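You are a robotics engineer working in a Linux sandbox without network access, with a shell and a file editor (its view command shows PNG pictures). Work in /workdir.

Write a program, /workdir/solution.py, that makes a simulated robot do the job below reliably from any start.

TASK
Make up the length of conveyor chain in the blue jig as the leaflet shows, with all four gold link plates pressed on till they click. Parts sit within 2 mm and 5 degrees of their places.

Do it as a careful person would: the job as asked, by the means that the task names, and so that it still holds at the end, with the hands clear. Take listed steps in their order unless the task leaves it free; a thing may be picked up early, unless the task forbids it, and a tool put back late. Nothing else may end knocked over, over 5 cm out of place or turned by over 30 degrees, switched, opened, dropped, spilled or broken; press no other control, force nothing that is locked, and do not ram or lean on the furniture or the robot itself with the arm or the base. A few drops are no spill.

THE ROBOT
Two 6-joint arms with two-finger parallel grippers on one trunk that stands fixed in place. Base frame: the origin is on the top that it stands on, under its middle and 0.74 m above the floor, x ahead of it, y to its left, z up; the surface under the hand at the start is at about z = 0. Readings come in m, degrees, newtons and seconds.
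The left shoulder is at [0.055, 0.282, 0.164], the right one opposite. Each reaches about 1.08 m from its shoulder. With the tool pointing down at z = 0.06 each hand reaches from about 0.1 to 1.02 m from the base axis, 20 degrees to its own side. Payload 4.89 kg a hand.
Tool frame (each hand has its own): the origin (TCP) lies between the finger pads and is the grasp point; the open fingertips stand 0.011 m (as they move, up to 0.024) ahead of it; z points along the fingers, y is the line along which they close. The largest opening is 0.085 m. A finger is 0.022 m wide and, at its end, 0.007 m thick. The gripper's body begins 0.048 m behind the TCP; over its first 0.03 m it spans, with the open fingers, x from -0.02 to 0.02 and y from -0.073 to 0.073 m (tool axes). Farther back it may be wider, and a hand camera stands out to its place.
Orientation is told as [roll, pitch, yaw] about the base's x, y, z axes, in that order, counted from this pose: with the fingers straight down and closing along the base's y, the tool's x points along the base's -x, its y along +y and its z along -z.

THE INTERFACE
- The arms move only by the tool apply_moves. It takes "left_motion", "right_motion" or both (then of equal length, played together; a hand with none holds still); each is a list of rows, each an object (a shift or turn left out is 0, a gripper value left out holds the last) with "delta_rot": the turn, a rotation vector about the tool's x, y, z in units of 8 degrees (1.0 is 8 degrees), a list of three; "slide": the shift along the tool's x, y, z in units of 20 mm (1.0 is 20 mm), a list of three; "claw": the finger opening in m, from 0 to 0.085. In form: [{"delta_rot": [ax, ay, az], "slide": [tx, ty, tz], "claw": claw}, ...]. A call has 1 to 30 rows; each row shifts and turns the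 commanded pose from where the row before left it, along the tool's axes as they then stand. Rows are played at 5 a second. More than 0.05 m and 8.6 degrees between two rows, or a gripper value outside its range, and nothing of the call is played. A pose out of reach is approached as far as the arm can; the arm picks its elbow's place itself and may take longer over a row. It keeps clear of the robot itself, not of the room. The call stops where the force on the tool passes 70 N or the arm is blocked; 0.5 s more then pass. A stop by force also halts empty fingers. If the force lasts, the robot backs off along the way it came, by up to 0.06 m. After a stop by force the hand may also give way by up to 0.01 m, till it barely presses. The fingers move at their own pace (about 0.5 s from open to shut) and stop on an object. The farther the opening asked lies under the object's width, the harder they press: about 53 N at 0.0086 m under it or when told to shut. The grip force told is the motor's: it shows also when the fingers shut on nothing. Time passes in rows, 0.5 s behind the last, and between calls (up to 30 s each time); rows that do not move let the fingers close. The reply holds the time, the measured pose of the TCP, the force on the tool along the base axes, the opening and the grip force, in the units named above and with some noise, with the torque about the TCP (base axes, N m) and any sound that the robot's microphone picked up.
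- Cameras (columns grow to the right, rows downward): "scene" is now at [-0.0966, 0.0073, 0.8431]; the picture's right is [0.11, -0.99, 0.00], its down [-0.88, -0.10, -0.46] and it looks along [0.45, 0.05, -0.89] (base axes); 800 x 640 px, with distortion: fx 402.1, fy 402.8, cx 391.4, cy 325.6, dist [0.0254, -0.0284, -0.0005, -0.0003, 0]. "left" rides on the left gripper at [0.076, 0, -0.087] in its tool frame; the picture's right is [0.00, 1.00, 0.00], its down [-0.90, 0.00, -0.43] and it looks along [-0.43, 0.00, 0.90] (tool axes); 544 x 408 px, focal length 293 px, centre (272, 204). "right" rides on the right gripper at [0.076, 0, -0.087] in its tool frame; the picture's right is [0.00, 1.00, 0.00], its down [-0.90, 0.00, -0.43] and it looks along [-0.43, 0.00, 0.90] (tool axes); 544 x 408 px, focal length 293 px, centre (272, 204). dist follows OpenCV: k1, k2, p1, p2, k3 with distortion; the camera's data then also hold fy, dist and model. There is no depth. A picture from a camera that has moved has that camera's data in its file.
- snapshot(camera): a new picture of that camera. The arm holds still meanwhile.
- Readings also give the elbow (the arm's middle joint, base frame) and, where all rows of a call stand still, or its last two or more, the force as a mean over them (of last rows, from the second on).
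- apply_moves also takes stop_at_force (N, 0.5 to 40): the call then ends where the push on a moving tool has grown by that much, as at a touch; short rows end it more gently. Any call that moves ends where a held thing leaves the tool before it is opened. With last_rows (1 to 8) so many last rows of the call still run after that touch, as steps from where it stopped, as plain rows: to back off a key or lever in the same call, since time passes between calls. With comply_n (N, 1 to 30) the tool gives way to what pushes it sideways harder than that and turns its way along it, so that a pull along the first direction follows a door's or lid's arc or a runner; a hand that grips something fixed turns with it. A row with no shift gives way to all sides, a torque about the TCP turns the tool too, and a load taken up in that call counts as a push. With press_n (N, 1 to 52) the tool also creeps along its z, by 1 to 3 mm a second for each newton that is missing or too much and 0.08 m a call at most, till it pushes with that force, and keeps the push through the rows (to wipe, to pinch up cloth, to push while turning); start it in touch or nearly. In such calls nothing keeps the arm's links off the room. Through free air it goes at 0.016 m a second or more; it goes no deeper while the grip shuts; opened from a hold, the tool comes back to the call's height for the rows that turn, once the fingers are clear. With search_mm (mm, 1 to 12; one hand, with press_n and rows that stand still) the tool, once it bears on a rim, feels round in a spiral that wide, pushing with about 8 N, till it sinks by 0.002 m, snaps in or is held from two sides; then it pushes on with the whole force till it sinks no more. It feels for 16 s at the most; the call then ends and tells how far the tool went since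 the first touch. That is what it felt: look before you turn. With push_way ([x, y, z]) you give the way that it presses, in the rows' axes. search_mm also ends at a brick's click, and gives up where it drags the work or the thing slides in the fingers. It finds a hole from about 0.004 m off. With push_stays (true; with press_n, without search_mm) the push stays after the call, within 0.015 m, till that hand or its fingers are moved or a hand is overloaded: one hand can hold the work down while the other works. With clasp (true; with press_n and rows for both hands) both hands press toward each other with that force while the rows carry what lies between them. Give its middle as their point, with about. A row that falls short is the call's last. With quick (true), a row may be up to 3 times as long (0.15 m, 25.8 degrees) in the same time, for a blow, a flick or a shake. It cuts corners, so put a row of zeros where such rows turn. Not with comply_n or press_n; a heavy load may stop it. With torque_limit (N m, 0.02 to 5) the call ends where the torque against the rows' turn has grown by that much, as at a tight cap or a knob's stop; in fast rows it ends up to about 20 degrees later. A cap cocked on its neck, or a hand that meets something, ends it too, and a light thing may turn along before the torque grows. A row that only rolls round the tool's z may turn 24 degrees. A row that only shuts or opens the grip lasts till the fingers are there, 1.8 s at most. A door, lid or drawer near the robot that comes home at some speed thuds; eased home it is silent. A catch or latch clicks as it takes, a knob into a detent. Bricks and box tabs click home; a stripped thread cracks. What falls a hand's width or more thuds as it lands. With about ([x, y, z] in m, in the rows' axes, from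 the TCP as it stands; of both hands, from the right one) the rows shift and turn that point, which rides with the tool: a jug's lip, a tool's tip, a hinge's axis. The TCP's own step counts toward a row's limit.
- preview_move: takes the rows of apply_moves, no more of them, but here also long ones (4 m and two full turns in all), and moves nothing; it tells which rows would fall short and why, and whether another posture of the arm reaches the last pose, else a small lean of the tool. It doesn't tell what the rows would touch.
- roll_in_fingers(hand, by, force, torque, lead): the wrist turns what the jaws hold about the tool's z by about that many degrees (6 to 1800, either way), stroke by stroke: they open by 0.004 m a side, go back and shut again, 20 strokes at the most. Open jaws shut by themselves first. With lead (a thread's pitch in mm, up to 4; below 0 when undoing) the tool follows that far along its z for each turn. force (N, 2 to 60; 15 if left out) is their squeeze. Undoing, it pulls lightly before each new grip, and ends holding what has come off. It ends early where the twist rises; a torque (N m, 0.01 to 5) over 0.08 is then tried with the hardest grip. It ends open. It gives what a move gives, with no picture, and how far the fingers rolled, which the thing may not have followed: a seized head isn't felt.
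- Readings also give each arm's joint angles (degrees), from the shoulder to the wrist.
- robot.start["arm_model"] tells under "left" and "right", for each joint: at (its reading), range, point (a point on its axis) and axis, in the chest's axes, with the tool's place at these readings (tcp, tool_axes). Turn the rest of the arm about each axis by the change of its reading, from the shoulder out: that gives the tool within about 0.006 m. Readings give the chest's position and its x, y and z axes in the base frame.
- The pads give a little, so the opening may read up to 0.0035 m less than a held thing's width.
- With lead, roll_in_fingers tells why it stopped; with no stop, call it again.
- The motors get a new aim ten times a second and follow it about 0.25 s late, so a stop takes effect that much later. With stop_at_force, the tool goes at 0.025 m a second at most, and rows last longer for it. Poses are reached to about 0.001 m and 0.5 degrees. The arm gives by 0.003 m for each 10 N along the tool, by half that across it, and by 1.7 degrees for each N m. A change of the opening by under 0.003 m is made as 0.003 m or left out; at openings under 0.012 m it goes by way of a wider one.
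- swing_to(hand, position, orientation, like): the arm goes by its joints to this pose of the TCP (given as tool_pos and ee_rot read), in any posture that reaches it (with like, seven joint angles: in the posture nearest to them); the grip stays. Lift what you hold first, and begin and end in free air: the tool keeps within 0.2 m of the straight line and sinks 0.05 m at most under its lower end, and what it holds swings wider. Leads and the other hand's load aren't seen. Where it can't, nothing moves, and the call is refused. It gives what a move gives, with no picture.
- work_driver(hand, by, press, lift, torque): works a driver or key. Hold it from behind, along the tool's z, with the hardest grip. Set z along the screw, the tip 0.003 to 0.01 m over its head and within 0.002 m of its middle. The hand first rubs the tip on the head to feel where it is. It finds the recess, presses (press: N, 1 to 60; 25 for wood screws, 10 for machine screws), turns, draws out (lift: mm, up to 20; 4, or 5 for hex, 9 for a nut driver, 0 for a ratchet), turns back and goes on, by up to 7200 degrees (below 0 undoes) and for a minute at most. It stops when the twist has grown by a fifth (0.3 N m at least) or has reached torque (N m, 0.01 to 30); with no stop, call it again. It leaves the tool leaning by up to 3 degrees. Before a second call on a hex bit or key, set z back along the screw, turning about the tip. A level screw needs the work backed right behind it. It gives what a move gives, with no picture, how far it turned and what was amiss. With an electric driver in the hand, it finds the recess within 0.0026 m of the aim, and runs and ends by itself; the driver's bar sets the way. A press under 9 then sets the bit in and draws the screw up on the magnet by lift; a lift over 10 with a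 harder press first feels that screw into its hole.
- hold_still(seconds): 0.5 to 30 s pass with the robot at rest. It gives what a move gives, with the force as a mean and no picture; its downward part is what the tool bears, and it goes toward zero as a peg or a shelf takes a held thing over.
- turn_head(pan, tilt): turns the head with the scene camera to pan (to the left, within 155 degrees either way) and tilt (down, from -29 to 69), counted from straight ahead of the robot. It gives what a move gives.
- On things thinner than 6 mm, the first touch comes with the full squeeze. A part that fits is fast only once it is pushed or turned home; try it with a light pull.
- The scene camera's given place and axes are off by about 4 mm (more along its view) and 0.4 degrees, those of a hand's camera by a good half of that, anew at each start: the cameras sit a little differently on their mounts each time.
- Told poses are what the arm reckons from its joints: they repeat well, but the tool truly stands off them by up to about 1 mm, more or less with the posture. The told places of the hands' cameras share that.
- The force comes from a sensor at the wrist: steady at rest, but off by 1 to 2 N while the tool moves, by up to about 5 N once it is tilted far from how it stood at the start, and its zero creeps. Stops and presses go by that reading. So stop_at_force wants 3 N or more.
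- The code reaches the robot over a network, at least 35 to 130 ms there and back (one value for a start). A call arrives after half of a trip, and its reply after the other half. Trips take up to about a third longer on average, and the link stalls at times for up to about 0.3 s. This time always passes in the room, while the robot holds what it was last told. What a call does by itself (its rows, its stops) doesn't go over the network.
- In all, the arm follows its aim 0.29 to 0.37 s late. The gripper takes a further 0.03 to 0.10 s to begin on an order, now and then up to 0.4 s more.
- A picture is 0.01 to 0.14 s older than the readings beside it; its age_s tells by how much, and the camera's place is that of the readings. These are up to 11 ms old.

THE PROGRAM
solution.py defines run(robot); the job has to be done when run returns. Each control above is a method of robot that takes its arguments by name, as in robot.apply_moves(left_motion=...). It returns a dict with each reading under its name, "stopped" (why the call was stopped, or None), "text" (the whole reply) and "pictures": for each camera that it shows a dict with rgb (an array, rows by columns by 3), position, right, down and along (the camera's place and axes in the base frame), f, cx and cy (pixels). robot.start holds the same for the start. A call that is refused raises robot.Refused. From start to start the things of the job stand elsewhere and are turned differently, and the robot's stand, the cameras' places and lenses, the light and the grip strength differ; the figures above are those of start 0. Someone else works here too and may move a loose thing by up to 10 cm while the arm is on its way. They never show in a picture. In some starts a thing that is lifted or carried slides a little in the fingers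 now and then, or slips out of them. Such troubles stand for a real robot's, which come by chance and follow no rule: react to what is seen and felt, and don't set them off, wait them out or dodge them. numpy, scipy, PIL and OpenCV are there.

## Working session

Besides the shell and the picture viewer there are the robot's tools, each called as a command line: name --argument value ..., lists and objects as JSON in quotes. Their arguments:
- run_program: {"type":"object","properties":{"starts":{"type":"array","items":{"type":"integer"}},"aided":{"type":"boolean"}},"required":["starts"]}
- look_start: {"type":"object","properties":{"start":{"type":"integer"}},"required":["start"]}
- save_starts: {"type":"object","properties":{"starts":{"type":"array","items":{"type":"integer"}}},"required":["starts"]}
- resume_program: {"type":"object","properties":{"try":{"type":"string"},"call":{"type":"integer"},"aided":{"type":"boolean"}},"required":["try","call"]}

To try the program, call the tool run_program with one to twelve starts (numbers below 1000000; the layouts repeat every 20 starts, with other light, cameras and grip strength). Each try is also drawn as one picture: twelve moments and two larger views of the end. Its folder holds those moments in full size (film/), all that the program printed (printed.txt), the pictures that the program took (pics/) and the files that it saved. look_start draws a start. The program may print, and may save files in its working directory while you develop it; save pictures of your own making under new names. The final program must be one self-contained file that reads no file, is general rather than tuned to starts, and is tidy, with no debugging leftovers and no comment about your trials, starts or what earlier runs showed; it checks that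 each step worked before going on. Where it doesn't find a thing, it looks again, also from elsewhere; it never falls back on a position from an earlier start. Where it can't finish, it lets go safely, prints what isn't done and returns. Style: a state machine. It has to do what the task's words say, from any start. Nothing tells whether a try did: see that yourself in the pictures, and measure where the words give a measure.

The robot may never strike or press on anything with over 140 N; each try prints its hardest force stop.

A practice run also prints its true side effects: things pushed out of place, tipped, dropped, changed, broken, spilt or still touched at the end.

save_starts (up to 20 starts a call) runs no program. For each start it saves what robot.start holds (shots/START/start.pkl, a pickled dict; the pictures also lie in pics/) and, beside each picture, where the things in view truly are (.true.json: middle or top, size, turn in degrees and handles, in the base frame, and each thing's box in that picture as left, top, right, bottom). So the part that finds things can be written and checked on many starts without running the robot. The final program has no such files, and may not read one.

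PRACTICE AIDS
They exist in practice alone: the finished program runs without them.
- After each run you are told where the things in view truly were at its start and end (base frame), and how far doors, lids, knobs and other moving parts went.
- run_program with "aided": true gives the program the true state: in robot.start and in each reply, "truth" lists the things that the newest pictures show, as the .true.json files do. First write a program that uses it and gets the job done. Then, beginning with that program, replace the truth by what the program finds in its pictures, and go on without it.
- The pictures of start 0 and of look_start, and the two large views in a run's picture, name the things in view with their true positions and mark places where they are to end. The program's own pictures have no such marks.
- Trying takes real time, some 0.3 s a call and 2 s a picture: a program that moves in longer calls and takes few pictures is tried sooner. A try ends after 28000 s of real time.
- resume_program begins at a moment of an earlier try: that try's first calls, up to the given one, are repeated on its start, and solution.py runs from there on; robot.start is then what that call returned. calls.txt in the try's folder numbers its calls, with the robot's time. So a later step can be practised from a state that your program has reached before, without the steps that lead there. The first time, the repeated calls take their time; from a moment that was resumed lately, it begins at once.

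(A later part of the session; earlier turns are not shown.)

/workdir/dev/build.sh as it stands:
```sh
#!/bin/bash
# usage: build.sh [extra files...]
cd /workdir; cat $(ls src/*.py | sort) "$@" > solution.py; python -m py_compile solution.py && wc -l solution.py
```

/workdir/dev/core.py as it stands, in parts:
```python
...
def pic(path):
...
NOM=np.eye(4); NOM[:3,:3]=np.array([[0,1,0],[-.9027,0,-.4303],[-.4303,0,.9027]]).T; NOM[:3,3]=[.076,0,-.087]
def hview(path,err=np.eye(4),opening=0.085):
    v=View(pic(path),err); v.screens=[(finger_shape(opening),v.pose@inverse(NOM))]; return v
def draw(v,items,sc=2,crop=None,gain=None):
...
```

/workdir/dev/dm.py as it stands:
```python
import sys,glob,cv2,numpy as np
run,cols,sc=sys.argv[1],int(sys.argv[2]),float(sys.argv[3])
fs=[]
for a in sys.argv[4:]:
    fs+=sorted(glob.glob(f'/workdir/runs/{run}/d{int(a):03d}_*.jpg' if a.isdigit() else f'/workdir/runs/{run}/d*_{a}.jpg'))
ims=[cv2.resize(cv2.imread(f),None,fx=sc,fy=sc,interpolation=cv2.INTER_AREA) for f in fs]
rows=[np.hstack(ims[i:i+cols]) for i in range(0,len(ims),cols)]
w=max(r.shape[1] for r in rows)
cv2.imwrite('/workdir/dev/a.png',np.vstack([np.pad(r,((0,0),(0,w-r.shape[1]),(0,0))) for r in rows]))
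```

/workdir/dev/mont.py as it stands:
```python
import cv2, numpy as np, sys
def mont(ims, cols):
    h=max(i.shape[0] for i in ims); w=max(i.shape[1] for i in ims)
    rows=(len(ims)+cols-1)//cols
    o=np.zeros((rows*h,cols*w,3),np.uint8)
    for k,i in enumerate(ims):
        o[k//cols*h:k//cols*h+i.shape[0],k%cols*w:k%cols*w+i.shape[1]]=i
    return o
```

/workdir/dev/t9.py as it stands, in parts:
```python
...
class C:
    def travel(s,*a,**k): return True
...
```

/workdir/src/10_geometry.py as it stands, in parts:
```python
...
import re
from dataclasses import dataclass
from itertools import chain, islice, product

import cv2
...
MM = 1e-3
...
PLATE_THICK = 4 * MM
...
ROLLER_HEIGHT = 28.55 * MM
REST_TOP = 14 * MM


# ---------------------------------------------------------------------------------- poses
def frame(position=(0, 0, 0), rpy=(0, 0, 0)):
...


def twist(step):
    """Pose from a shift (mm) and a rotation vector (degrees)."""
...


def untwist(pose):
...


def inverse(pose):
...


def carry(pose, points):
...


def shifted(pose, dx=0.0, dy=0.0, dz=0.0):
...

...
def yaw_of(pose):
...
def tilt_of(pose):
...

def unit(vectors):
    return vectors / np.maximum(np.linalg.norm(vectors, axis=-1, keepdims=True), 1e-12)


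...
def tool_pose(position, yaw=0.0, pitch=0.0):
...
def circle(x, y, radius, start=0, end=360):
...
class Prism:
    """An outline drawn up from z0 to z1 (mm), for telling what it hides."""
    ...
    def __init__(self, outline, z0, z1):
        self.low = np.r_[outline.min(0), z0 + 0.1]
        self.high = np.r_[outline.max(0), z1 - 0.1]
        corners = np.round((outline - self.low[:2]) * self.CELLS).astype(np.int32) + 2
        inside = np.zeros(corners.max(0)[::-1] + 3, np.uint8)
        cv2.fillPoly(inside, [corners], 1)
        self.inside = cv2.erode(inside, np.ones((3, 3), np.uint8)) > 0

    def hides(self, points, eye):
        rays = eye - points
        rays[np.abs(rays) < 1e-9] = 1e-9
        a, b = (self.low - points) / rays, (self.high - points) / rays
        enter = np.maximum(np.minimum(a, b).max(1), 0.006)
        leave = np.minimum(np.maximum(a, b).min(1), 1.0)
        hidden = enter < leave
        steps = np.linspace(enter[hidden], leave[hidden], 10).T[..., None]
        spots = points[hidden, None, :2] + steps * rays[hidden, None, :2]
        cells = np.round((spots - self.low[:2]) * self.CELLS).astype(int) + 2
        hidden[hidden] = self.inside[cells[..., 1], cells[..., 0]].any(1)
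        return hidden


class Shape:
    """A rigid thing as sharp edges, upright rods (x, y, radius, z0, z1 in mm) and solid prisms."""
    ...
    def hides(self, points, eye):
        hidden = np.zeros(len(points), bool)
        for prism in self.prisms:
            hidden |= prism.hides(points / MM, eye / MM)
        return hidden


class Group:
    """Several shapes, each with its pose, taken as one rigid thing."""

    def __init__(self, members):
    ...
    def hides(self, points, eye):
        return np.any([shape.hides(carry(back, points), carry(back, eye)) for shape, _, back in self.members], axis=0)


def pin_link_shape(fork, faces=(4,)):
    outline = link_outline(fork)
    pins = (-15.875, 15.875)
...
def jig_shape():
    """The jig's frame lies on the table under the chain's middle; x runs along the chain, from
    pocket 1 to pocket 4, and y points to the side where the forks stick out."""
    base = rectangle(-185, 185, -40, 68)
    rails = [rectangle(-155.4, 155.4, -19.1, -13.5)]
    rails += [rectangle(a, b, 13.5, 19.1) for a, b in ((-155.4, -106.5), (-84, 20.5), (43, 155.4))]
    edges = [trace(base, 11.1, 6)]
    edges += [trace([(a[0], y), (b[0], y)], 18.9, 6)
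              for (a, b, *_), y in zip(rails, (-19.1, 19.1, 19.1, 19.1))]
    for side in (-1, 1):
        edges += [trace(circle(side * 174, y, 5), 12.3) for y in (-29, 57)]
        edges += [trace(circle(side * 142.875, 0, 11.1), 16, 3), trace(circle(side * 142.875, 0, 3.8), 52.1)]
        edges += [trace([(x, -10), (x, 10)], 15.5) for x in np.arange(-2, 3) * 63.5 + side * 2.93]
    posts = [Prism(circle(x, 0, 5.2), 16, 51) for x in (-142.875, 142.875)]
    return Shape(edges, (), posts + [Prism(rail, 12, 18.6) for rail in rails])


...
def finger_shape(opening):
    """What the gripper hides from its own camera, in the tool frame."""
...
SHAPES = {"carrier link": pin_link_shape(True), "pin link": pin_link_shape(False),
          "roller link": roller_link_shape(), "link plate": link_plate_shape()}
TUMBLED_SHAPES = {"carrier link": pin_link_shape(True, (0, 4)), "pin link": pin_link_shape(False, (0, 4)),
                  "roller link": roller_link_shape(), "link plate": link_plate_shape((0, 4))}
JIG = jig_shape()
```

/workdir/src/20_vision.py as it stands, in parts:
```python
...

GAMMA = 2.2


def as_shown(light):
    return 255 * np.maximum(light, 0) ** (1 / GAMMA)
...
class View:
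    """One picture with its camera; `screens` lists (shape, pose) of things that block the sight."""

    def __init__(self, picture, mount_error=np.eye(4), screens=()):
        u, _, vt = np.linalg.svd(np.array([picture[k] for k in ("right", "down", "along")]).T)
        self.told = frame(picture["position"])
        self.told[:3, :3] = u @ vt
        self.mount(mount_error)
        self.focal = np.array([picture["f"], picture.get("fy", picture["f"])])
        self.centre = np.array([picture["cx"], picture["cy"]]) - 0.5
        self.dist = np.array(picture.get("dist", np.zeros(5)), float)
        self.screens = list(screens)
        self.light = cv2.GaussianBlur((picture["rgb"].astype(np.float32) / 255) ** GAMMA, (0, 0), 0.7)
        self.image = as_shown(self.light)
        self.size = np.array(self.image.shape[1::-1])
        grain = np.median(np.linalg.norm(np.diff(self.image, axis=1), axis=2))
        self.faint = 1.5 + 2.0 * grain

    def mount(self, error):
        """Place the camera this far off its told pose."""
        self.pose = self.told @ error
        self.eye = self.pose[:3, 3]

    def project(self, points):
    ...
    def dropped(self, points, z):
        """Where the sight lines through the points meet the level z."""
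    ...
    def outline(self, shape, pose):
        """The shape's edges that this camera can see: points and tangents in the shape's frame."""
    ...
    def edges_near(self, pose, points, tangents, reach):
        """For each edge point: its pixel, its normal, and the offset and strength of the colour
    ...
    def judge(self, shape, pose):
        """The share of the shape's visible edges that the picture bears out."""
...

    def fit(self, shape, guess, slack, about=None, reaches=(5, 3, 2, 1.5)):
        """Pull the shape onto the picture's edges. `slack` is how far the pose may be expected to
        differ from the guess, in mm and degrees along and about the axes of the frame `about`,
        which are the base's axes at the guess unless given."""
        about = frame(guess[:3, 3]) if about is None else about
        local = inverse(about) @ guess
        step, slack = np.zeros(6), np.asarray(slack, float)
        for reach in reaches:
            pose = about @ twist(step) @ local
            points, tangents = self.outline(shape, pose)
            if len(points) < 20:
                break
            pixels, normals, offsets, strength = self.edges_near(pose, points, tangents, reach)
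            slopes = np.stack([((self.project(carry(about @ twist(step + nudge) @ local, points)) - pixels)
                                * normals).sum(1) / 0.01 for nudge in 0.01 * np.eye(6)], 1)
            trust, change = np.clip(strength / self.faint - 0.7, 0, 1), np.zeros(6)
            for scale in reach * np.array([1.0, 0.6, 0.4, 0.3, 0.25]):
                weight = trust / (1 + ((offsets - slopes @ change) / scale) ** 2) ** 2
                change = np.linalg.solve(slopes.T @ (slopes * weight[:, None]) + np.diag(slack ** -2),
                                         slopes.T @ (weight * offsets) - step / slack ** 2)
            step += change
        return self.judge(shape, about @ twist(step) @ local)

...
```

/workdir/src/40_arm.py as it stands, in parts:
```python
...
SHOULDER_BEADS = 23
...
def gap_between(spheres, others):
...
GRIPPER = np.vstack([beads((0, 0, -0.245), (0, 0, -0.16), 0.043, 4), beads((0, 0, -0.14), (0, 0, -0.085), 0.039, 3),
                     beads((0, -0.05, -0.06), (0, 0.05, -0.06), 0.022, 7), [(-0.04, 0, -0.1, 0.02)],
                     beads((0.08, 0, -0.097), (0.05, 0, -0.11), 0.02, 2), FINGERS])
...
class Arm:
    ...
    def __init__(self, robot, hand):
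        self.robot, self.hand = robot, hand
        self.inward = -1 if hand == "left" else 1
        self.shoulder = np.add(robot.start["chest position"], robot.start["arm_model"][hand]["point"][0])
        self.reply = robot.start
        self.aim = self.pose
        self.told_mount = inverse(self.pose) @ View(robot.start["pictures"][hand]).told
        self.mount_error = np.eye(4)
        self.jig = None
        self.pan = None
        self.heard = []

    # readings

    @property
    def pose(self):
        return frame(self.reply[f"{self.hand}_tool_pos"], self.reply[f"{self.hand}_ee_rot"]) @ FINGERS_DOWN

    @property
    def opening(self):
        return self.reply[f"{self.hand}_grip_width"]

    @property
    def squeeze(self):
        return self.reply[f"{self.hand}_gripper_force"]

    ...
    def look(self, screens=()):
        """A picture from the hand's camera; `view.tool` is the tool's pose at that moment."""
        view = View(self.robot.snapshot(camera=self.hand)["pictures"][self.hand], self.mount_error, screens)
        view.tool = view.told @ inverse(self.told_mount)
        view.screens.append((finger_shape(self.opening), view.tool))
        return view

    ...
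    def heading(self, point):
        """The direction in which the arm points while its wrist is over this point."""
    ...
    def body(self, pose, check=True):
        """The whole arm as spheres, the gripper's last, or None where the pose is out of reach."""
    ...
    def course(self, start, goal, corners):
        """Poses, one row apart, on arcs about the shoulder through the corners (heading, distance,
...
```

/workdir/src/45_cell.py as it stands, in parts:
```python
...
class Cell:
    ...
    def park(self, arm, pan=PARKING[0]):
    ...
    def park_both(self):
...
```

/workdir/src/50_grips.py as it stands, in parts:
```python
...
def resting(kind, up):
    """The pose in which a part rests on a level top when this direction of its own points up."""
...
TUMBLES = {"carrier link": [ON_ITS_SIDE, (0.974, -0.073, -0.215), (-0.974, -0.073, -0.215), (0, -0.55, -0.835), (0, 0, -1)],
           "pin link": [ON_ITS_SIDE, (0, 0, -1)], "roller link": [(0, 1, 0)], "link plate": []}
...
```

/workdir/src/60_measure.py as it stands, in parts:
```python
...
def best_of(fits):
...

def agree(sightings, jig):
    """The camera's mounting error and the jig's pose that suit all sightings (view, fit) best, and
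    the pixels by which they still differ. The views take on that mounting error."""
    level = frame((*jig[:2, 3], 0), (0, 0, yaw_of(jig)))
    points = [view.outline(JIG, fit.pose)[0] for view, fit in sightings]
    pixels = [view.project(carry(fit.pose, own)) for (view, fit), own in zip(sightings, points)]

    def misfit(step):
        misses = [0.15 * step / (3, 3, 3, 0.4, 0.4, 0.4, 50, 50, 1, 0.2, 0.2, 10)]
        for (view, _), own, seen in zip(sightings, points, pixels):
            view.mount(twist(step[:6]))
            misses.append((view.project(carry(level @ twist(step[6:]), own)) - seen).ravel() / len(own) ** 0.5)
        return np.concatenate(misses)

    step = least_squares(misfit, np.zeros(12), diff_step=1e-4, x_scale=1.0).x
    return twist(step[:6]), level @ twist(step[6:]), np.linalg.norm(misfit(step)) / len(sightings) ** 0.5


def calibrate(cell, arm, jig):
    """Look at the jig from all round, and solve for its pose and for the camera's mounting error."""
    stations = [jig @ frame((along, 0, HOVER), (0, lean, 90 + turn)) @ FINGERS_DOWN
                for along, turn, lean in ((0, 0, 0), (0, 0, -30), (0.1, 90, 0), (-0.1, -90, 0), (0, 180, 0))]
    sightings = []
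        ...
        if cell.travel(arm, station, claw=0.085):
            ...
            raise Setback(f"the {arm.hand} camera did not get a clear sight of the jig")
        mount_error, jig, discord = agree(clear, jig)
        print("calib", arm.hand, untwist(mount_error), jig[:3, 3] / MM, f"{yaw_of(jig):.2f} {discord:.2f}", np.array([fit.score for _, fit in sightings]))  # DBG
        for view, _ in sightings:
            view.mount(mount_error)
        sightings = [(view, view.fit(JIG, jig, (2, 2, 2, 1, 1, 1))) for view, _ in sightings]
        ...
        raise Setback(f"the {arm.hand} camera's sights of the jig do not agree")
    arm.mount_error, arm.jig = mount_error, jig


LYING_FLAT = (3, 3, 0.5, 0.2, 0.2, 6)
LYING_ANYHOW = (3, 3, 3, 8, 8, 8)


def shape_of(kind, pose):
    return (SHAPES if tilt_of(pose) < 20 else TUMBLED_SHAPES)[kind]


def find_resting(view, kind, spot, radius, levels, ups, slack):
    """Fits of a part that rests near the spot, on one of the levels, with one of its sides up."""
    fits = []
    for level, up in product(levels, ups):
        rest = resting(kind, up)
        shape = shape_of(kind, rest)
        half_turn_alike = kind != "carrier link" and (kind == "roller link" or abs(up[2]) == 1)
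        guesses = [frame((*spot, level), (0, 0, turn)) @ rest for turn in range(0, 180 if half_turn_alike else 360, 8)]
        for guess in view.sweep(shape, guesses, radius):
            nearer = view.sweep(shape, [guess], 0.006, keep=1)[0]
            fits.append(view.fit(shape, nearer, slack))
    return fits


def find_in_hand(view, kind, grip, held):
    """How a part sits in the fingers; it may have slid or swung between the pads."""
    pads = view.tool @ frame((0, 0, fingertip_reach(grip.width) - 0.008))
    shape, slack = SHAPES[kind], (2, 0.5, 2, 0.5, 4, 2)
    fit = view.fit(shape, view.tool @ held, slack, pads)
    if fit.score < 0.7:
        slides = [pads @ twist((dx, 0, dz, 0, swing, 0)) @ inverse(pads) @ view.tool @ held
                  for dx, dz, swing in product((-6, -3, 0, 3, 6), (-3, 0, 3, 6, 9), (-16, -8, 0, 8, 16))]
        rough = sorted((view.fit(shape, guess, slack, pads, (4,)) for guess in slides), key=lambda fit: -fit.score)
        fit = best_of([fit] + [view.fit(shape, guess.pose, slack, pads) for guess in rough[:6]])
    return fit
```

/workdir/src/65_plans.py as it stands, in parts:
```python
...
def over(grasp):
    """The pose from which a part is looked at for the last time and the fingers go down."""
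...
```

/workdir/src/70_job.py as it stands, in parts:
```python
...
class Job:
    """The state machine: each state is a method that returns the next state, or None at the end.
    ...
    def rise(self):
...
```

```bash
cd /workdir; python - <<'E'
def sub(p,a,b):
    s=open(p).read(); assert s.count(a)==1,(p,a,s.count(a)); open(p,'w').write(s.replace(a,b))
v='src/20_vision.py'
sub(v,"def __init__(self, picture, mount_error=np.eye(4), screens=()):","def __init__(self, picture, screens=()):")
sub(v,'''        self.told = frame(picture["position"])
        self.told[:3, :3] = u @ vt
        self.mount(mount_error)
''','''        self.pose = frame(picture["position"])
        self.pose[:3, :3] = u @ vt
        self.tool = None
''')
sub(v,'''    def mount(self, error):
        """Place the camera this far off its told pose."""
        self.pose = self.told @ error
        self.eye = self.pose[:3, 3]
''','''    @property
    def eye(self):
        return self.pose[:3, 3]
''')
a='src/40_arm.py'
sub(a,'''        self.told_mount = inverse(self.pose) @ View(robot.start["pictures"][hand]).told
        self.mount_error = np.eye(4)
''','''        self.mount = inverse(self.pose) @ View(robot.start["pictures"][hand]).pose
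''')
sub(a,'''        """A picture from the hand's camera; `view.tool` is the tool's pose at that moment."""
        view = View(self.robot.snapshot(camera=self.hand)["pictures"][self.hand], self.mount_error, screens)
        view.tool = view.told @ inverse(self.told_mount)
        view.screens.append((finger_shape(self.opening), view.tool))
        return view''','''        """A picture from the hand's camera, placed by the tool's pose so that both share one error."""
        picture = self.robot.snapshot(camera=self.hand)["pictures"][self.hand]
        view = View(picture, [*screens, (finger_shape(self.opening), self.pose)])
        view.tool, view.pose = self.pose, self.pose @ self.mount
        return view''')
m='src/60_measure.py'
sub(m,'''def agree(sightings, jig):
    """The camera's mounting error and the jig's pose that suit all sightings (view, fit) best, and
    the pixels by which they still differ. The views take on that mounting error."""''','''def agree(sightings, mount, jig):
    """The camera's mount and the jig's pose that suit all sightings (view, fit) best, and the pixels
    by which these still differ."""''')
sub(m,"            view.mount(twist(step[:6]))","            view.pose = view.tool @ mount @ twist(step[:6])")
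sub(m,"    return twist(step[:6]), level","    return mount @ twist(step[:6]), level")
sub(m,"mount_error, jig, discord = agree(clear, jig)","mount, jig, discord = agree(clear, arm.mount, jig)")
sub(m,"untwist(mount_error)","untwist(inverse(arm.mount) @ mount)")
sub(m,"view.mount(mount_error)","view.pose = view.tool @ mount")
sub(m,"arm.mount_error, arm.jig = mount_error, jig","arm.mount, arm.jig = mount, jig")
sub(m,"and for the camera's mounting error.","and for where the camera truly sits.")
sub('dev/core.py',"v=View(pic(path),err); v.screens=[(finger_shape(opening),v.pose@inverse(NOM))]; return v","v=View(pic(path)); v.tool=v.pose@inverse(NOM); v.pose=v.pose@err; v.screens=[(finger_shape(opening),v.tool)]; return v")
E
grep -v "PROBE\|^\[(\|jig score\|calib" runs/013_start4/log.txt | cut -c1-150 | head -64
```

```text
[1.4] survey carrier link 1
[80.0] locate carrier link 1
  #11 locate score 0.93 n 215 at [ 263.16 -128.68   -0.25] yaw 113.4 tilt 0.0 
  grip 0.2 right 0.0413 0 None
  #12 approach score 0.90 n 210 at [ 263.37 -128.74   -0.25] yaw 113.4 tilt 0.1 [-0.14 -0.17 -0.01 -0.01 -0.    0.02]
  gripped 0.0416 59.1 [ 0.2   0.38 -0.76  0.13  0.05  0.11]
  ! 101.7 [] stopped in row 8 (right hand): the held thing left the tool; the commanded pose is now the measured one [296.3 -23.  106.3] 0.0
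carrier link 1: stopped in row 8 (right hand): the held thing left the tool; the commanded pose is now the measured one
LOST at [296.3 -23.  106.3] 101.7
[101.7] survey carrier link 1
[117.4] locate carrier link 1
  #13 locate score 0.90 n 210 at [295.64 -69.61  -0.19] yaw 158.9 tilt 0.0 
  grip 0.1 right 0.0413 0 None
  #14 approach score 0.90 n 210 at [295.65 -69.6   -0.26] yaw 158.9 tilt 0.0 [ 0.   -0.01 -0.07  0.    0.01  0.  ]
  gripped 0.0416 59.4 [-0.13 -0.03  0.03 -0.02 -0.18  0.16]
  ! 140.3 [] stopped in row 5 (right hand): the held thing left the tool; the commanded pose is now the measured one [295.2 -69.8 106.2] 0.0
carrier link 1: stopped in row 5 (right hand): the held thing left the tool; the commanded pose is now the measured one
LOST at [295.2 -69.8 106.2] 140.3
[140.3] survey carrier link 1
[154.4] locate carrier link 1
  #15 locate score 0.46 n 210 at [298.61 -40.11  -0.18] yaw 168.2 tilt 0.0 
  #16 tumbled score 0.65 n 210 at [292.68 -48.86  34.67] yaw -7.3 tilt 146.1 
  grip 13.4 left 0.0568 58 (array([ 0.21, -0.23,  0.01]), 102, 54)
  #17 approach score 0.23 n 160 at [293.38 -48.68  34.81] yaw -8.1 tilt 144.6 [ 0.67 -0.3   0.03  1.55  0.1   0.96]
carrier link 1: it is no longer where it was
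[185.9] survey carrier link 1
[197.8] locate carrier link 1
  #18 locate score 0.89 n 209 at [ 363.84 -239.28   -0.24] yaw 106.1 tilt 0.0 
  grip 0.0 right 0.0413 0 None
  #19 approach score 0.90 n 210 at [ 363.47 -239.22   -0.24] yaw 106.2 tilt 0.1 [ 0.16  0.33 -0.01 -0.01  0.01  0.05]
  gripped 0.0416 58.1 [-0.55 -0.47  0.25 -0.04 -0.06 -0.24]
  ! 220.1 [] stopped in row 4 (right hand): the held thing left the tool; the commanded pose is now the measured one [ 384.5 -185.9  105.8] 0.0
carrier link 1: stopped in row 4 (right hand): the held thing left the tool; the commanded pose is now the measured one
LOST at [ 384.5 -185.9  105.8] 220.1
[220.1] survey carrier link 1
[229.0] locate carrier link 1
  #20 locate score 0.91 n 209 at [ 365.11 -228.44   -0.25] yaw 105.8 tilt 0.0 
  grip 0.0 right 0.0413 0 None
  #21 approach score 0.91 n 210 at [ 365.05 -228.24   -0.34] yaw 105.8 tilt 0.0 [ 0.21  0.   -0.09 -0.02 -0.01  0.02]
  gripped 0.0416 58.1 [ 0.33  0.36 -0.05  0.01  0.05  0.07]
  #22 held score 0.92 n 186 at [258.36 237.97  64.37] yaw -89.2 tilt 0.2 [ 0.91  0.02 -0.16 -0.07  0.02  1.09]
  #23 seat score 0.86 n 281 at [259.84 141.35  -0.49] yaw -90.1 tilt 0.2 
  seat off [-0.11 -0.11 -0.23  0.05  0.05 -0.02]
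  mouth [-0.05  0.25  0.01 -0.18  0.04] down [-0.25  0.05  6.68] [ 0.3 -0.1  1. ]
  ! 271.1 [] stopped in row 2 (right hand): it sank and bears again, or is held from two sides; the commanded pose is now the measured one [260.5 235.
  search [ 1.88  0.47 -0.02 -0.49 -0.07  0.14] [-0.4 -0.5  1. ]
  #24 seat score 0.87 n 306 at [259.91 141.27  -0.47] yaw -90.0 tilt 0.2 
  seat off [-0.02 -0.08 -0.16  0.05  0.08  0.  ]
  #25 placed score 0.94 n 210 at [260.04 236.84  11.86] yaw -89.9 tilt 0.1 [-0.34  0.09  0.12 -0.16 -0.04  0.18]
[277.1] locate carrier link 2
  #26 locate score 0.51 n 211 at [293.44 -37.96  -0.09] yaw 171.8 tilt 0.0 
  #27 tumbled score 0.60 n 207 at [298.   -49.29  34.66] yaw -14.3 tilt 145.0 
carrier link 2: it does not lie where it seemed to
[280.2] survey carrier link 2
[299.3] locate carrier link 2
  #28 locate score 0.53 n 209 at [  80.95 -135.69   -0.25] yaw -27.4 tilt 0.0 
  #29 tumbled score 0.53 n 209 at [  80.95 -135.69   -0.25] yaw -27.4 tilt 0.0 
carrier link 2: it does not lie where it seemed to
[307.7] survey carrier link 2
[319.3] locate carrier link 2
  #30 locate score 0.46 n 210 at [298.73 -40.39  -0.29] yaw 168.5 tilt 0.0 
  #31 tumbled score 0.65 n 210 at [293.06 -48.95  34.55] yaw -7.1 tilt 145.3 
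  grip 13.6 left 0.0568 51 (array([ 0.3 , -0.26,  0.01]), 102, 62)
  #32 approach score 0.31 n 164 at [292.09 -51.38  33.97] yaw -7.3 tilt 144.9 [-0.66  2.41 -0.96  0.48  0.15  0.15]
```

```bash
cd /workdir; python dev/dm.py 013_start4 3 1.0 15 16 17 26 27 32
```

```text
(no output)
```

View /workdir/dev/a.png

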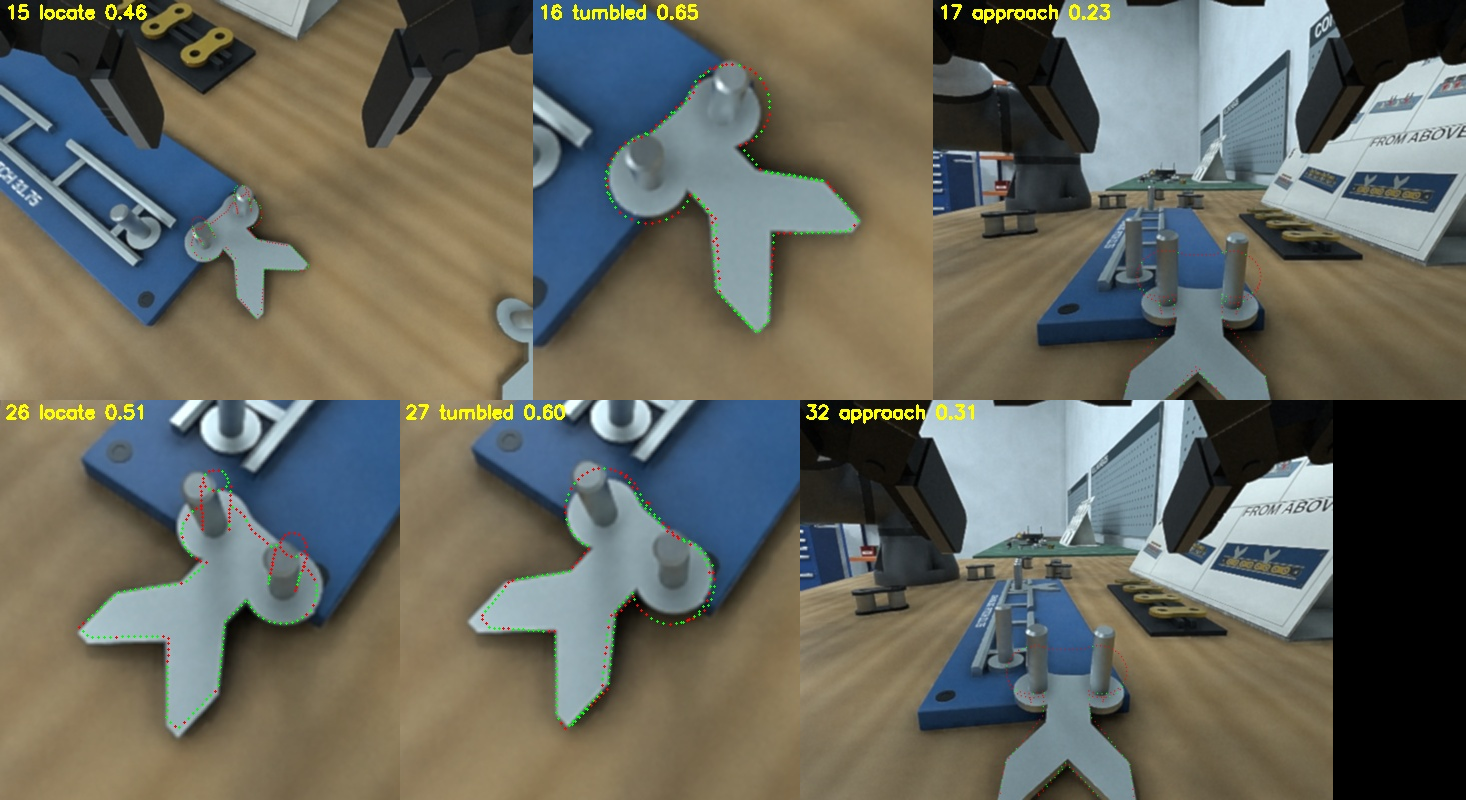

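```bash
cd /workdir; cat > dev/m_r.py <<'E'

def run(robot):
    job=Job(robot); cell=job.cell
    job.rise(); cell.park_both()
    out=open("d.txt","w")
    def pv(arm,pose):
        poses=arm.course(arm.aim,over(pose),[])
        poses=[*poses[::-len(poses)//10][::-1],pose]
        steps=[untwist(inverse(a)@b) for a,b in zip([arm.aim,*poses],poses)]
        rows=[{"slide":(s[:3]/20).tolist(),"delta_rot":(s[3:]/8).tolist()} for s in steps]
        t=robot.preview_move(**{f"{arm.hand}_motion":rows})["text"]
        return t,len(rows)
    R,L=cell.arms
    for arm,start in((L,(0.38,0.42,0.2)),(R,(0.3,0.25,0.2))):
        cell.travel(arm,tool_pose(start,arm.heading(np.array(start))))
        other=cell.other(arm); ob=other.body(other.aim,check=False)
        for d in (0.10,0.125,0.16,0.2,0.23):
          for az in ((-5,) if arm is L else (-5,-40)):
            spot=np.array([0.06+d*np.cos(np.radians(az)),0.42+d*np.sin(np.radians(az)),0.03])
            res=[]
            for laz,lean in (((0,0),(0,20),(0,35),(0,50),(0,65),(45,35),(-45,35),(45,55),(-45,55)) if arm is L else ((0,0),(-45,20),(-45,35),(-90,20),(-90,35),(0,20),(0,35))):
                r=""
                for flip in (0,180):
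                    pose=frame(spot,(0,lean,az+laz))@tool_pose((0,0,0),flip)
                    t,n=pv(arm,pose)
                    b=arm.body(pose,check=False)
                    g=min(gap_between(b[-len(GRIPPER):],b[:SHOULDER_BEADS]),gap_between(b,ob))
                    r+=("Y" if "fall short" not in t else "n")+f"{g/MM:.0f}"+("" if arm.body(pose) is not None else "x")+" "
                    if d==0.125 and az==-5 and lean==35 and laz==0: print(t[:400],file=out)
                res.append(f"{laz}/{lean}:{r}")
            print(arm.hand[0],d,az,"|".join(res),file=out,flush=True)
        cell.park(arm)
E
dev/build.sh dev/dbg.py dev/m_r.py
```

```text
1518 solution.py
```

run_program --starts '[4]'

```text
start 4: the program ran to its end; ended at 63 s after 243 calls; force stops 0; side effects: none; picture: runs/016_start4/film.png
truly, at the start (base frame, m): roller link middle [0.265, 0.568, 0.014], turned -62.0 degrees; roller link middle [0.333, 0.395, 0.014], turned -25.0 degrees; roller link middle [0.096, 0.191, 0.014], turned 26.0 degrees; carrier link middle [0.342, -0.247, 0.02], turned 106.0 degrees; pin link middle [0.081, -0.137, 0.02], turned -27.0 degrees; carrier link middle [0.242, -0.139, 0.02], turned 113.0 degrees; pin link middle [0.093, -0.042, 0.02], turned 75.0 degrees; link plate middle [0.438, 0.257, 0.016], turned -5.0 degrees; link plate middle [0.433, 0.2, 0.016], turned -5.0 degrees; link plate middle [0.427, 0.142, 0.016], turned -5.0 degrees; link plate middle [0.422, 0.084, 0.016], turned -5.0 degrees
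truly, at the end (base frame, m): roller link middle [0.265, 0.568, 0.014], turned -62.0 degrees; roller link middle [0.336, 0.469, 0.014], turned 83.0 degrees; roller link middle [0.18, 0.407, 0.014], turned -155.0 degrees; roller link middle [0.333, 0.395, 0.014], turned -25.0 degrees; roller link middle [0.096, 0.191, 0.014], turned 26.0 degrees; carrier link middle [0.342, -0.247, 0.02], turned 106.0 degrees; pin link middle [0.081, -0.137, 0.02], turned -27.0 degrees; carrier link middle [0.242, -0.139, 0.02], turned 113.0 degrees; pin link middle [0.093, -0.042, 0.02], turned 75.0 degrees; link plate middle [0.438, 0.257, 0.016], turned -5.0 degrees; link plate middle [0.433, 0.2, 0.016], turned -5.0 degrees; link plate middle [0.427, 0.142, 0.016], turned -5.0 degrees; link plate middle [0.422, 0.084, 0.016], turned -5.0 degrees
```

```bash
cd /workdir; cat runs/016_start4/d.txt
```

```text
l 0.1 -5 0/0:n-85x n-85x |0/20:n-41x n-12x |0/35:n-12x n-12x |0/50:n-14x n-14x |0/65:n-15x n-15x |45/35:n-46x n-23x |-45/35:n-23x n-23x |45/55:n-24x n-24x |-45/55:n-24x n-24x 
left hand would fall short: row 6 (row 6: the arm would meet the robot's body; short by 0.008 m and 2.0 degrees; another posture of the arm reaches the last pose)
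left hand would fall short: row 8, 9, 10 (row 8: the arm would meet the robot's body; short by 0.022 m and 17.0 degrees; another posture of the arm reaches the last pose)
l 0.125 -5 0/0:n-92x n-92x |0/20:n-16x n14x |0/35:n12x n12x |0/50:Y11x Y11x |0/65:Y10x Y10x |45/35:n-23x n2x |-45/35:n2x n2x |45/55:n0x n0x |-45/55:n0x n0x 
l 0.16 -5 0/0:n-25x n-13x |0/20:Y17x Y49x |0/35:Y47x Y47x |0/50:Y45x Y45x |0/65:Y44x Y44x |45/35:n11x Y36x |-45/35:Y36x Y36x |45/55:Y35x n35x |-45/55:Y35x Y35x 
l 0.2 -5 0/0:n13x n41x |0/20:Y57x Y89x |0/35:Y86x Y86x |0/50:Y85x Y85x |0/65:Y84x Y84x |45/35:Y53x n76x |-45/35:Y76x Y76x |45/55:Y74x n74x |-45/55:Y74x Y74x 
l 0.23 -5 0/0:n45x n75x |0/20:Y88x Y118x |0/35:Y116x Y116x |0/50:Y115x Y115x |0/65:Y113x Y113x |45/35:Y84x Y105x |-45/35:Y105x Y105x |45/55:Y104x n104x |-45/55:Y104x Y104x 
r 0.1 -5 0/0:n-57 n-21 |-45/20:n-27 n-21 |-45/35:n-23 n-23 |-90/20:n-39 n-39 |-90/35:n-38 n-38 |0/20:n-26 n-10 |0/35:n-12 n-12 
r 0.1 -40 0/0:n-57 n-21 |-45/20:n-21 n-21 |-45/35:n-22 n-22 |-90/20:n-39 n-39 |-90/35:n-38 n-38 |0/20:n-25 n-10 |0/35:n-12 n-12 
every row is in reach
every row is in reach
r 0.125 -5 0/0:n-35 n1 |-45/20:n-7 n3 |-45/35:n2 n2 |-90/20:n-19 n-19 |-90/35:n-19 n-19 |0/20:n-6 Y14 |0/35:Y12 Y12 
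r 0.125 -40 0/0:n-35 n3 |-45/20:n3 n3 |-45/35:n2 n2 |-90/20:n-19 n-19 |-90/35:n-19 n-19 |0/20:n0 Y14 |0/35:Y12 Y12 
r 0.16 -5 0/0:n-1 Y32 |-45/20:Y24 Y38 |-45/35:Y36 Y36 |-90/20:n11 n11 |-90/35:n12 n12 |0/20:Y26 Y49 |0/35:Y47 Y47 
r 0.16 -40 0/0:n-1 Y38 |-45/20:Y38 Y38 |-45/35:Y36 Y36 |-90/20:n11 n11 |-90/35:n12 n12 |0/20:Y35 Y49 |0/35:Y47 Y47 
r 0.2 -5 0/0:Y33 Y66 |-45/20:Y61 Y77 |-45/35:Y76 Y76 |-90/20:Y48 Y48 |-90/35:Y49 Y49 |0/20:Y61 Y89 |0/35:Y86 Y86 
r 0.2 -40 0/0:Y38 Y76 |-45/20:Y77 Y77 |-45/35:Y76 Y76 |-90/20:Y48 Y48 |-90/35:Y49 Y49 |0/20:Y75 Y89 |0/35:Y87 Y87 
r 0.23 -5 0/0:Y59 Y93 |-45/20:Y87 Y107 |-45/35:Y105 Y105 |-90/20:Y77 Y77 |-90/35:Y77 Y77 |0/20:Y88 Y118 |0/35:Y116 Y116 
r 0.23 -40 0/0:Y65 Y102 |-45/20:Y107 Y107 |-45/35:Y106 Y106 |-90/20:Y77 Y77 |-90/35:Y77 Y77 |0/20:Y105 Y119 |0/35:Y116 Y116 
```

```bash
cd /workdir; python - <<'E'
def sub(p,a,b):
    s=open(p).read(); assert s.count(a)==1,(p,a,s.count(a)); open(p,'w').write(s.replace(a,b))
g='src/10_geometry.py'
sub(g,'''    def hides(self, points, eye):
        rays = eye - points
''','''    def covers(self, spots):
        cells = np.round((spots[..., :2] - self.low[:2]) * self.CELLS).astype(int) + 2
        cells = np.clip(cells, 0, np.array(self.inside.shape[::-1]) - 1)
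        return self.inside[cells[..., 1], cells[..., 0]]

    def hides(self, points, eye):
        rays = eye - points
''')
sub(g,'''        spots = points[hidden, None, :2] + steps * rays[hidden, None, :2]
        cells = np.round((spots - self.low[:2]) * self.CELLS).astype(int) + 2
        hidden[hidden] = self.inside[cells[..., 1], cells[..., 0]].any(1)
''','''        hidden[hidden] = self.covers(points[hidden, None] + steps * rays[hidden, None]).any(1)
''')
sub(g,'''        inside = np.zeros(corners.max(0)[::-1] + 3, np.uint8)''','''        inside = np.zeros(corners.max(0)[::-1] + 3, np.uint8)''')
sub(g,'''            hidden |= prism.hides(points / MM, eye / MM)
        return hidden
''','''            hidden |= prism.hides(points / MM, eye / MM)
        return hidden

    def heights(self, points):
        """The height of the shape's top straight over or under each point; far down where it has none."""
        return np.max([np.where(prism.covers(points / MM), prism.high[2] * MM, -1.0) for prism in self.prisms], axis=0)
''')
sub(g,'''for shape, _, back in self.members], axis=0)
''','''for shape, _, back in self.members], axis=0)

    def heights(self, points):
        return np.max([shape.heights(carry(back, points)) + pose[2, 3] for shape, pose, back in self.members], axis=0)
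''')
sub(g,"return Shape(edges, (), posts + [Prism(rail, 12, 18.6) for rail in rails])","return Shape(edges, (), [Prism(base, 0, 11.5), *posts, *(Prism(rail, 12, 18.6) for rail in rails)])")

v='src/20_vision.py'
s=open(v).read()
a=s.index('    def fit(self')
s=s[:a]+'''    def pulls(self, shape, pose, nudged, reach):
        """How far each visible edge point lies off the picture's edge, how much that is to be
        trusted, and how fast it moves toward it as the pose is nudged."""
        points, tangents = self.outline(shape, pose)
        if len(points) < 20:
            return np.zeros(0), np.zeros(0), np.zeros((0, 6))
        pixels, normals, offsets, strength = self.edges_near(pose, points, tangents, reach)
        slopes = [((self.project(carry(other, points)) - pixels) * normals).sum(1) / NUDGE for other in nudged]
        return offsets, np.clip(strength / self.faint - 0.7, 0, 1), np.stack(slopes, 1)

    def fit(self, shape, guess, slack, about=None, reaches=(5, 3, 2, 1.5), also=()):
        """Pull the shape onto the edges of this picture, and of the views in `also`. `slack` is how
        far the pose may be expected to differ from the guess, in mm and degrees along and about the
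        axes of the frame `about`, which are the base's axes at the guess unless given."""
        about = frame(guess[:3, 3]) if about is None else about
        local = inverse(about) @ guess
        views, step, slack = [self, *also], np.zeros(6), np.asarray(slack, float)
        for reach in reaches:
            pose, *nudged = (about @ twist(step + nudge) @ local for nudge in NUDGE * np.eye(7, 6, -1))
            offsets, trust, slopes = map(np.concatenate, zip(*(view.pulls(shape, pose, nudged, reach) for view in views)))
            change = np.zeros(6)
            for scale in reach * np.array([1.0, 0.6, 0.4, 0.3, 0.25]):
                weight = trust / (1 + ((offsets - slopes @ change) / scale) ** 2) ** 2
                change = np.linalg.solve(slopes.T @ (slopes * weight[:, None]) + np.diag(slack ** -2),
                                         slopes.T @ (weight * offsets) - step / slack ** 2)
            step += change
        return min((view.judge(shape, about @ twist(step) @ local) for view in views), key=lambda fit: fit.score)

    @cached_property
    def fresh_edges(self):
        """The picture's edges, but for those of the screens, as complex numbers of twice their angle."""
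        gy, gx = np.gradient(self.image, axis=(0, 1))
        edges = ((gx + 1j * gy) ** 2).sum(2)
        edges *= np.tanh(np.sqrt(np.abs(edges)) / (1.7 * self.faint)) ** 2 / np.maximum(np.abs(edges), 1e-6)
        known = np.zeros(edges.shape, np.uint8)
        for shape, pose in self.screens:
            points, tangents = self.outline(shape, pose)
            strokes = [self.project(carry(pose, points + reach * tangents)) for reach in (-2 * MM, 2 * MM)]
            cv2.polylines(known, np.stack(strokes, 1).round().astype(np.int32), False, 1, 3)
        return (np.dstack([edges.real, edges.imag]) * (known == 0)[..., None]).astype(np.float32)

    def sweep(self, shape, guesses, radius, cell=MM, keep=4):
        """Slide each guess over the table by up to `radius`; return the best matching poses. The
        picture's edges are laid flat at several levels, and each point is matched at its own."""
        middle, reach = guesses[0][:2, 3], int(radius / cell)
        span = int(np.linalg.norm(shape.sharp[:, :3], axis=1).max() * 2 / cell) + 8
        x, y = np.meshgrid(*(centre + np.arange(-reach - span, reach + span + 1) * cell for centre in middle))
        blur = 0.8 * cell * self.focal[0] / np.linalg.norm(guesses[0][:3, 3] - self.eye)
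        edges = cv2.GaussianBlur(self.fresh_edges, (0, 0), blur)

        @cache
        def windows(level):
            pixels = self.project(np.dstack([x, y, np.full_like(x, level)])).astype(np.float32)
            flat = cv2.remap(edges, pixels, None, cv2.INTER_LINEAR).view(np.complex64)[..., 0]
            return np.lib.stride_tricks.sliding_window_view(flat, (2 * reach + 1,) * 2)

        found = []
        for guess in guesses:
            eye = carry(inverse(guess), self.eye)
            points, tangents = (part[::round(cell / MM)] for part in shape.edges(eye))
            seen = ~shape.hides(points, eye)
            spots, ahead = carry(guess, points[seen]), carry(guess, points[seen] + MM * tangents[seen])
            weights = -(unit(self.project(ahead) - self.project(spots)) @ (1, -1j)).astype(np.complex64) ** 2
            levels = np.round(spots[:, 2] / LAYER) * LAYER
            cells = np.round((self.dropped(spots, levels[:, None])[:, :2] - middle) / cell).astype(int) + span
            columns, rows = np.clip(cells, 0, 2 * span).T
            match = sum(np.tensordot(weights[at], windows(level)[rows[at], columns[at]], 1).real
                        for level in np.unique(levels) for at in [levels == level]) / (len(spots) + 10 * MM / cell)
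            for _ in range(2):
                _, value, _, (column, row) = cv2.minMaxLoc(match)
                found.append((value, shifted(guess, (column - reach) * cell, (row - reach) * cell)))
                cv2.circle(match, (column, row), 6, -1.0, -1)
        best = []
        for _, pose in sorted(found, key=lambda item: -item[0]):
            if not any(alike(pose, other, 4 * cell, 12 * cell / MM) for other in best):
                best.append(pose)
            if len(best) == keep:
                break
        return best
'''
s=s.replace("GAMMA = 2.2\n","GAMMA = 2.2\nNUDGE = 0.01\nLAYER = 6 * MM\n")
open(v,'w').write(s)
sub(g,"from dataclasses import dataclass\n","from dataclasses import dataclass\nfrom functools import cache, cached_property\n")
sub(g,'''def unit(vectors):''','''def alike(pose, other, distance, angle):
    gap = untwist(inverse(other) @ pose)
    return np.linalg.norm(gap[:3]) * MM < distance and np.linalg.norm(gap[3:]) < angle


def unit(vectors):''')

m='src/60_measure.py'
s=open(m).read()
a=s.index('LYING_FLAT ='); b=s.index('def find_in_hand')
s=s[:a]+'''LYING_FLAT = (3, 3, 0.5, 0.2, 0.2, 6)
LYING_ANYHOW = (8, 8, 8, 15, 15, 15)


def shape_of(kind, pose):
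    return (SHAPES if tilt_of(pose) < 20 else TUMBLED_SHAPES)[kind]


def face_up(kind, pose):
    """Roller links and link plates are the same either way up; take them as lying face up."""
    if kind in THICKNESS and pose[2, 2] < 0:
        return pose @ frame((0, 0, THICKNESS[kind]), (180, 0, 0))
    return pose


def find_flat(view, kind, spot, levels):
    """The best fit of a part that stands upright near the spot, on one of the levels."""
    turns = range(0, 360 if kind == "carrier link" else 180, 6)
    guesses = [frame((*spot, level), (0, 0, turn)) for level in levels for turn in turns]
    return best_of(view.fit(SHAPES[kind], guess, LYING_FLAT) for guess in view.sweep(SHAPES[kind], guesses, 0.035, keep=6))


def find_anyhow(view, kind, spot, radius, levels):
    """Fits of a part that lies near the spot in any attitude, with its lowest point near the levels."""
    rolls = range(0, {"carrier link": 331, "pin link": 181}.get(kind, 91), 30)
    ups = [frame(rpy=(roll, pitch, 0))[2, :3] for roll in rolls for pitch in (0, -24, 24)] + TUMBLES[kind]
    fits = []
    for level in levels:
        guesses = [frame((*spot, level), (0, 0, turn)) @ rest
                   for rest in [resting(kind, up) for up in ups] for turn in range(0, 360, 12)]
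        for guess in view.sweep(TUMBLED_SHAPES[kind], guesses, radius, 2 * MM, keep=24):
            guess = face_up(kind, guess)
            fits.append(view.fit(shape_of(kind, guess), guess, LYING_ANYHOW, reaches=(7, 5, 4, 3, 2, 1.5)))
    return fits


'''+s[b:]
open(m,'w').write(s)
sub(g,"REST_TOP = 14 * MM\n",'REST_TOP = 14 * MM\nTHICKNESS = {"roller link": ROLLER_HEIGHT, "link plate": PLATE_THICK}\n')
E
ls runs/013_start4/pics | grep -v json | tr '\n' ' ' | cut -c1-900; cat > dev/t10.py <<'E'
from core import *
import time
run,kind,x,y=sys.argv[1],sys.argv[2],float(sys.argv[3]),float(sys.argv[4])
jig=frame((.26,.1413,-.0003),(0,0,-90)); err=twist([-1.84,-2.74,.07,.07,.16,.22])
ims=[]
for n in sys.argv[5:]:
    v=hview(glob.glob(f'/workdir/runs/{run}/pics/{int(n):03d}_*.png')[0],err); v.screens.append((Group([(JIG,np.eye(4))]),jig))
    t=time.time(); f=find_flat(v,kind,(x,y),[0]); print('flat',f.score,time.time()-t)
    t=time.time(); F=sorted(find_anyhow(v,kind,(x,y),.08,[0,.016]),key=lambda f:-f.score); print(time.time()-t)
    for f in F[:5]: print(round(f.score,2),f.count,f.pose[:3,3]*1000,round(yaw_of(f.pose)),round(tilt_of(f.pose)))
    ims.append(draw(v,[(shape_of(kind,F[0].pose),F[0].pose)],crop=200))
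cv2.imwrite('/workdir/dev/a.png',np.hstack(ims))
E
grep -n snapshot runs/013_start4/calls.txt | sed -n 18,34p | cut -d: -f2 | tr '\n' ';'
```

```text
000_left.png 000_right.png 000_scene.png 009_scene.png 014_left.png 018_left.png 021_left.png 025_left.png 028_left.png 036_right.png 040_right.png 043_right.png 047_right.png 050_right.png 054_right.png 058_right.png 075_scene.png 081_right.png 084_right.png 098_scene.png 103_right.png 113_left.png 118_scene.png 121_right.png 124_right.png 138_scene.png 141_right.png 144_right.png 156_right.png 157_right.png 159_right.png 164_right.png 167_right.png 170_right.png 171_right.png 173_right.png 177_right.png 180_right.png 186_scene.png 190_right.png 195_scene.png 199_right.png 207_left.png 212_scene.png 216_left.png 221_scene.png 225_right.png 229_scene.png 233_right.png 241_left.png 245_scene.png 249_left.png 254_scene.png 258_right.png 
83 163.5 s snapshot;91 186.0 s snapshot;95 197.9 s snapshot;98 205.9 s snapshot;101 208.0 s snapshot;113 229.0 s snapshot;116 236.1 s snapshot;119 238.1 s snapshot;129 255.5 s snapshot;130 255.6 s snapshot;132 256.9 s snapshot;137 263.0 s snapshot;140 266.3 s snapshot;142 271.1 s snapshot;143 271.2 s snapshot;145 272.8 s snapshot;149 277.1 s snapshot;
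```

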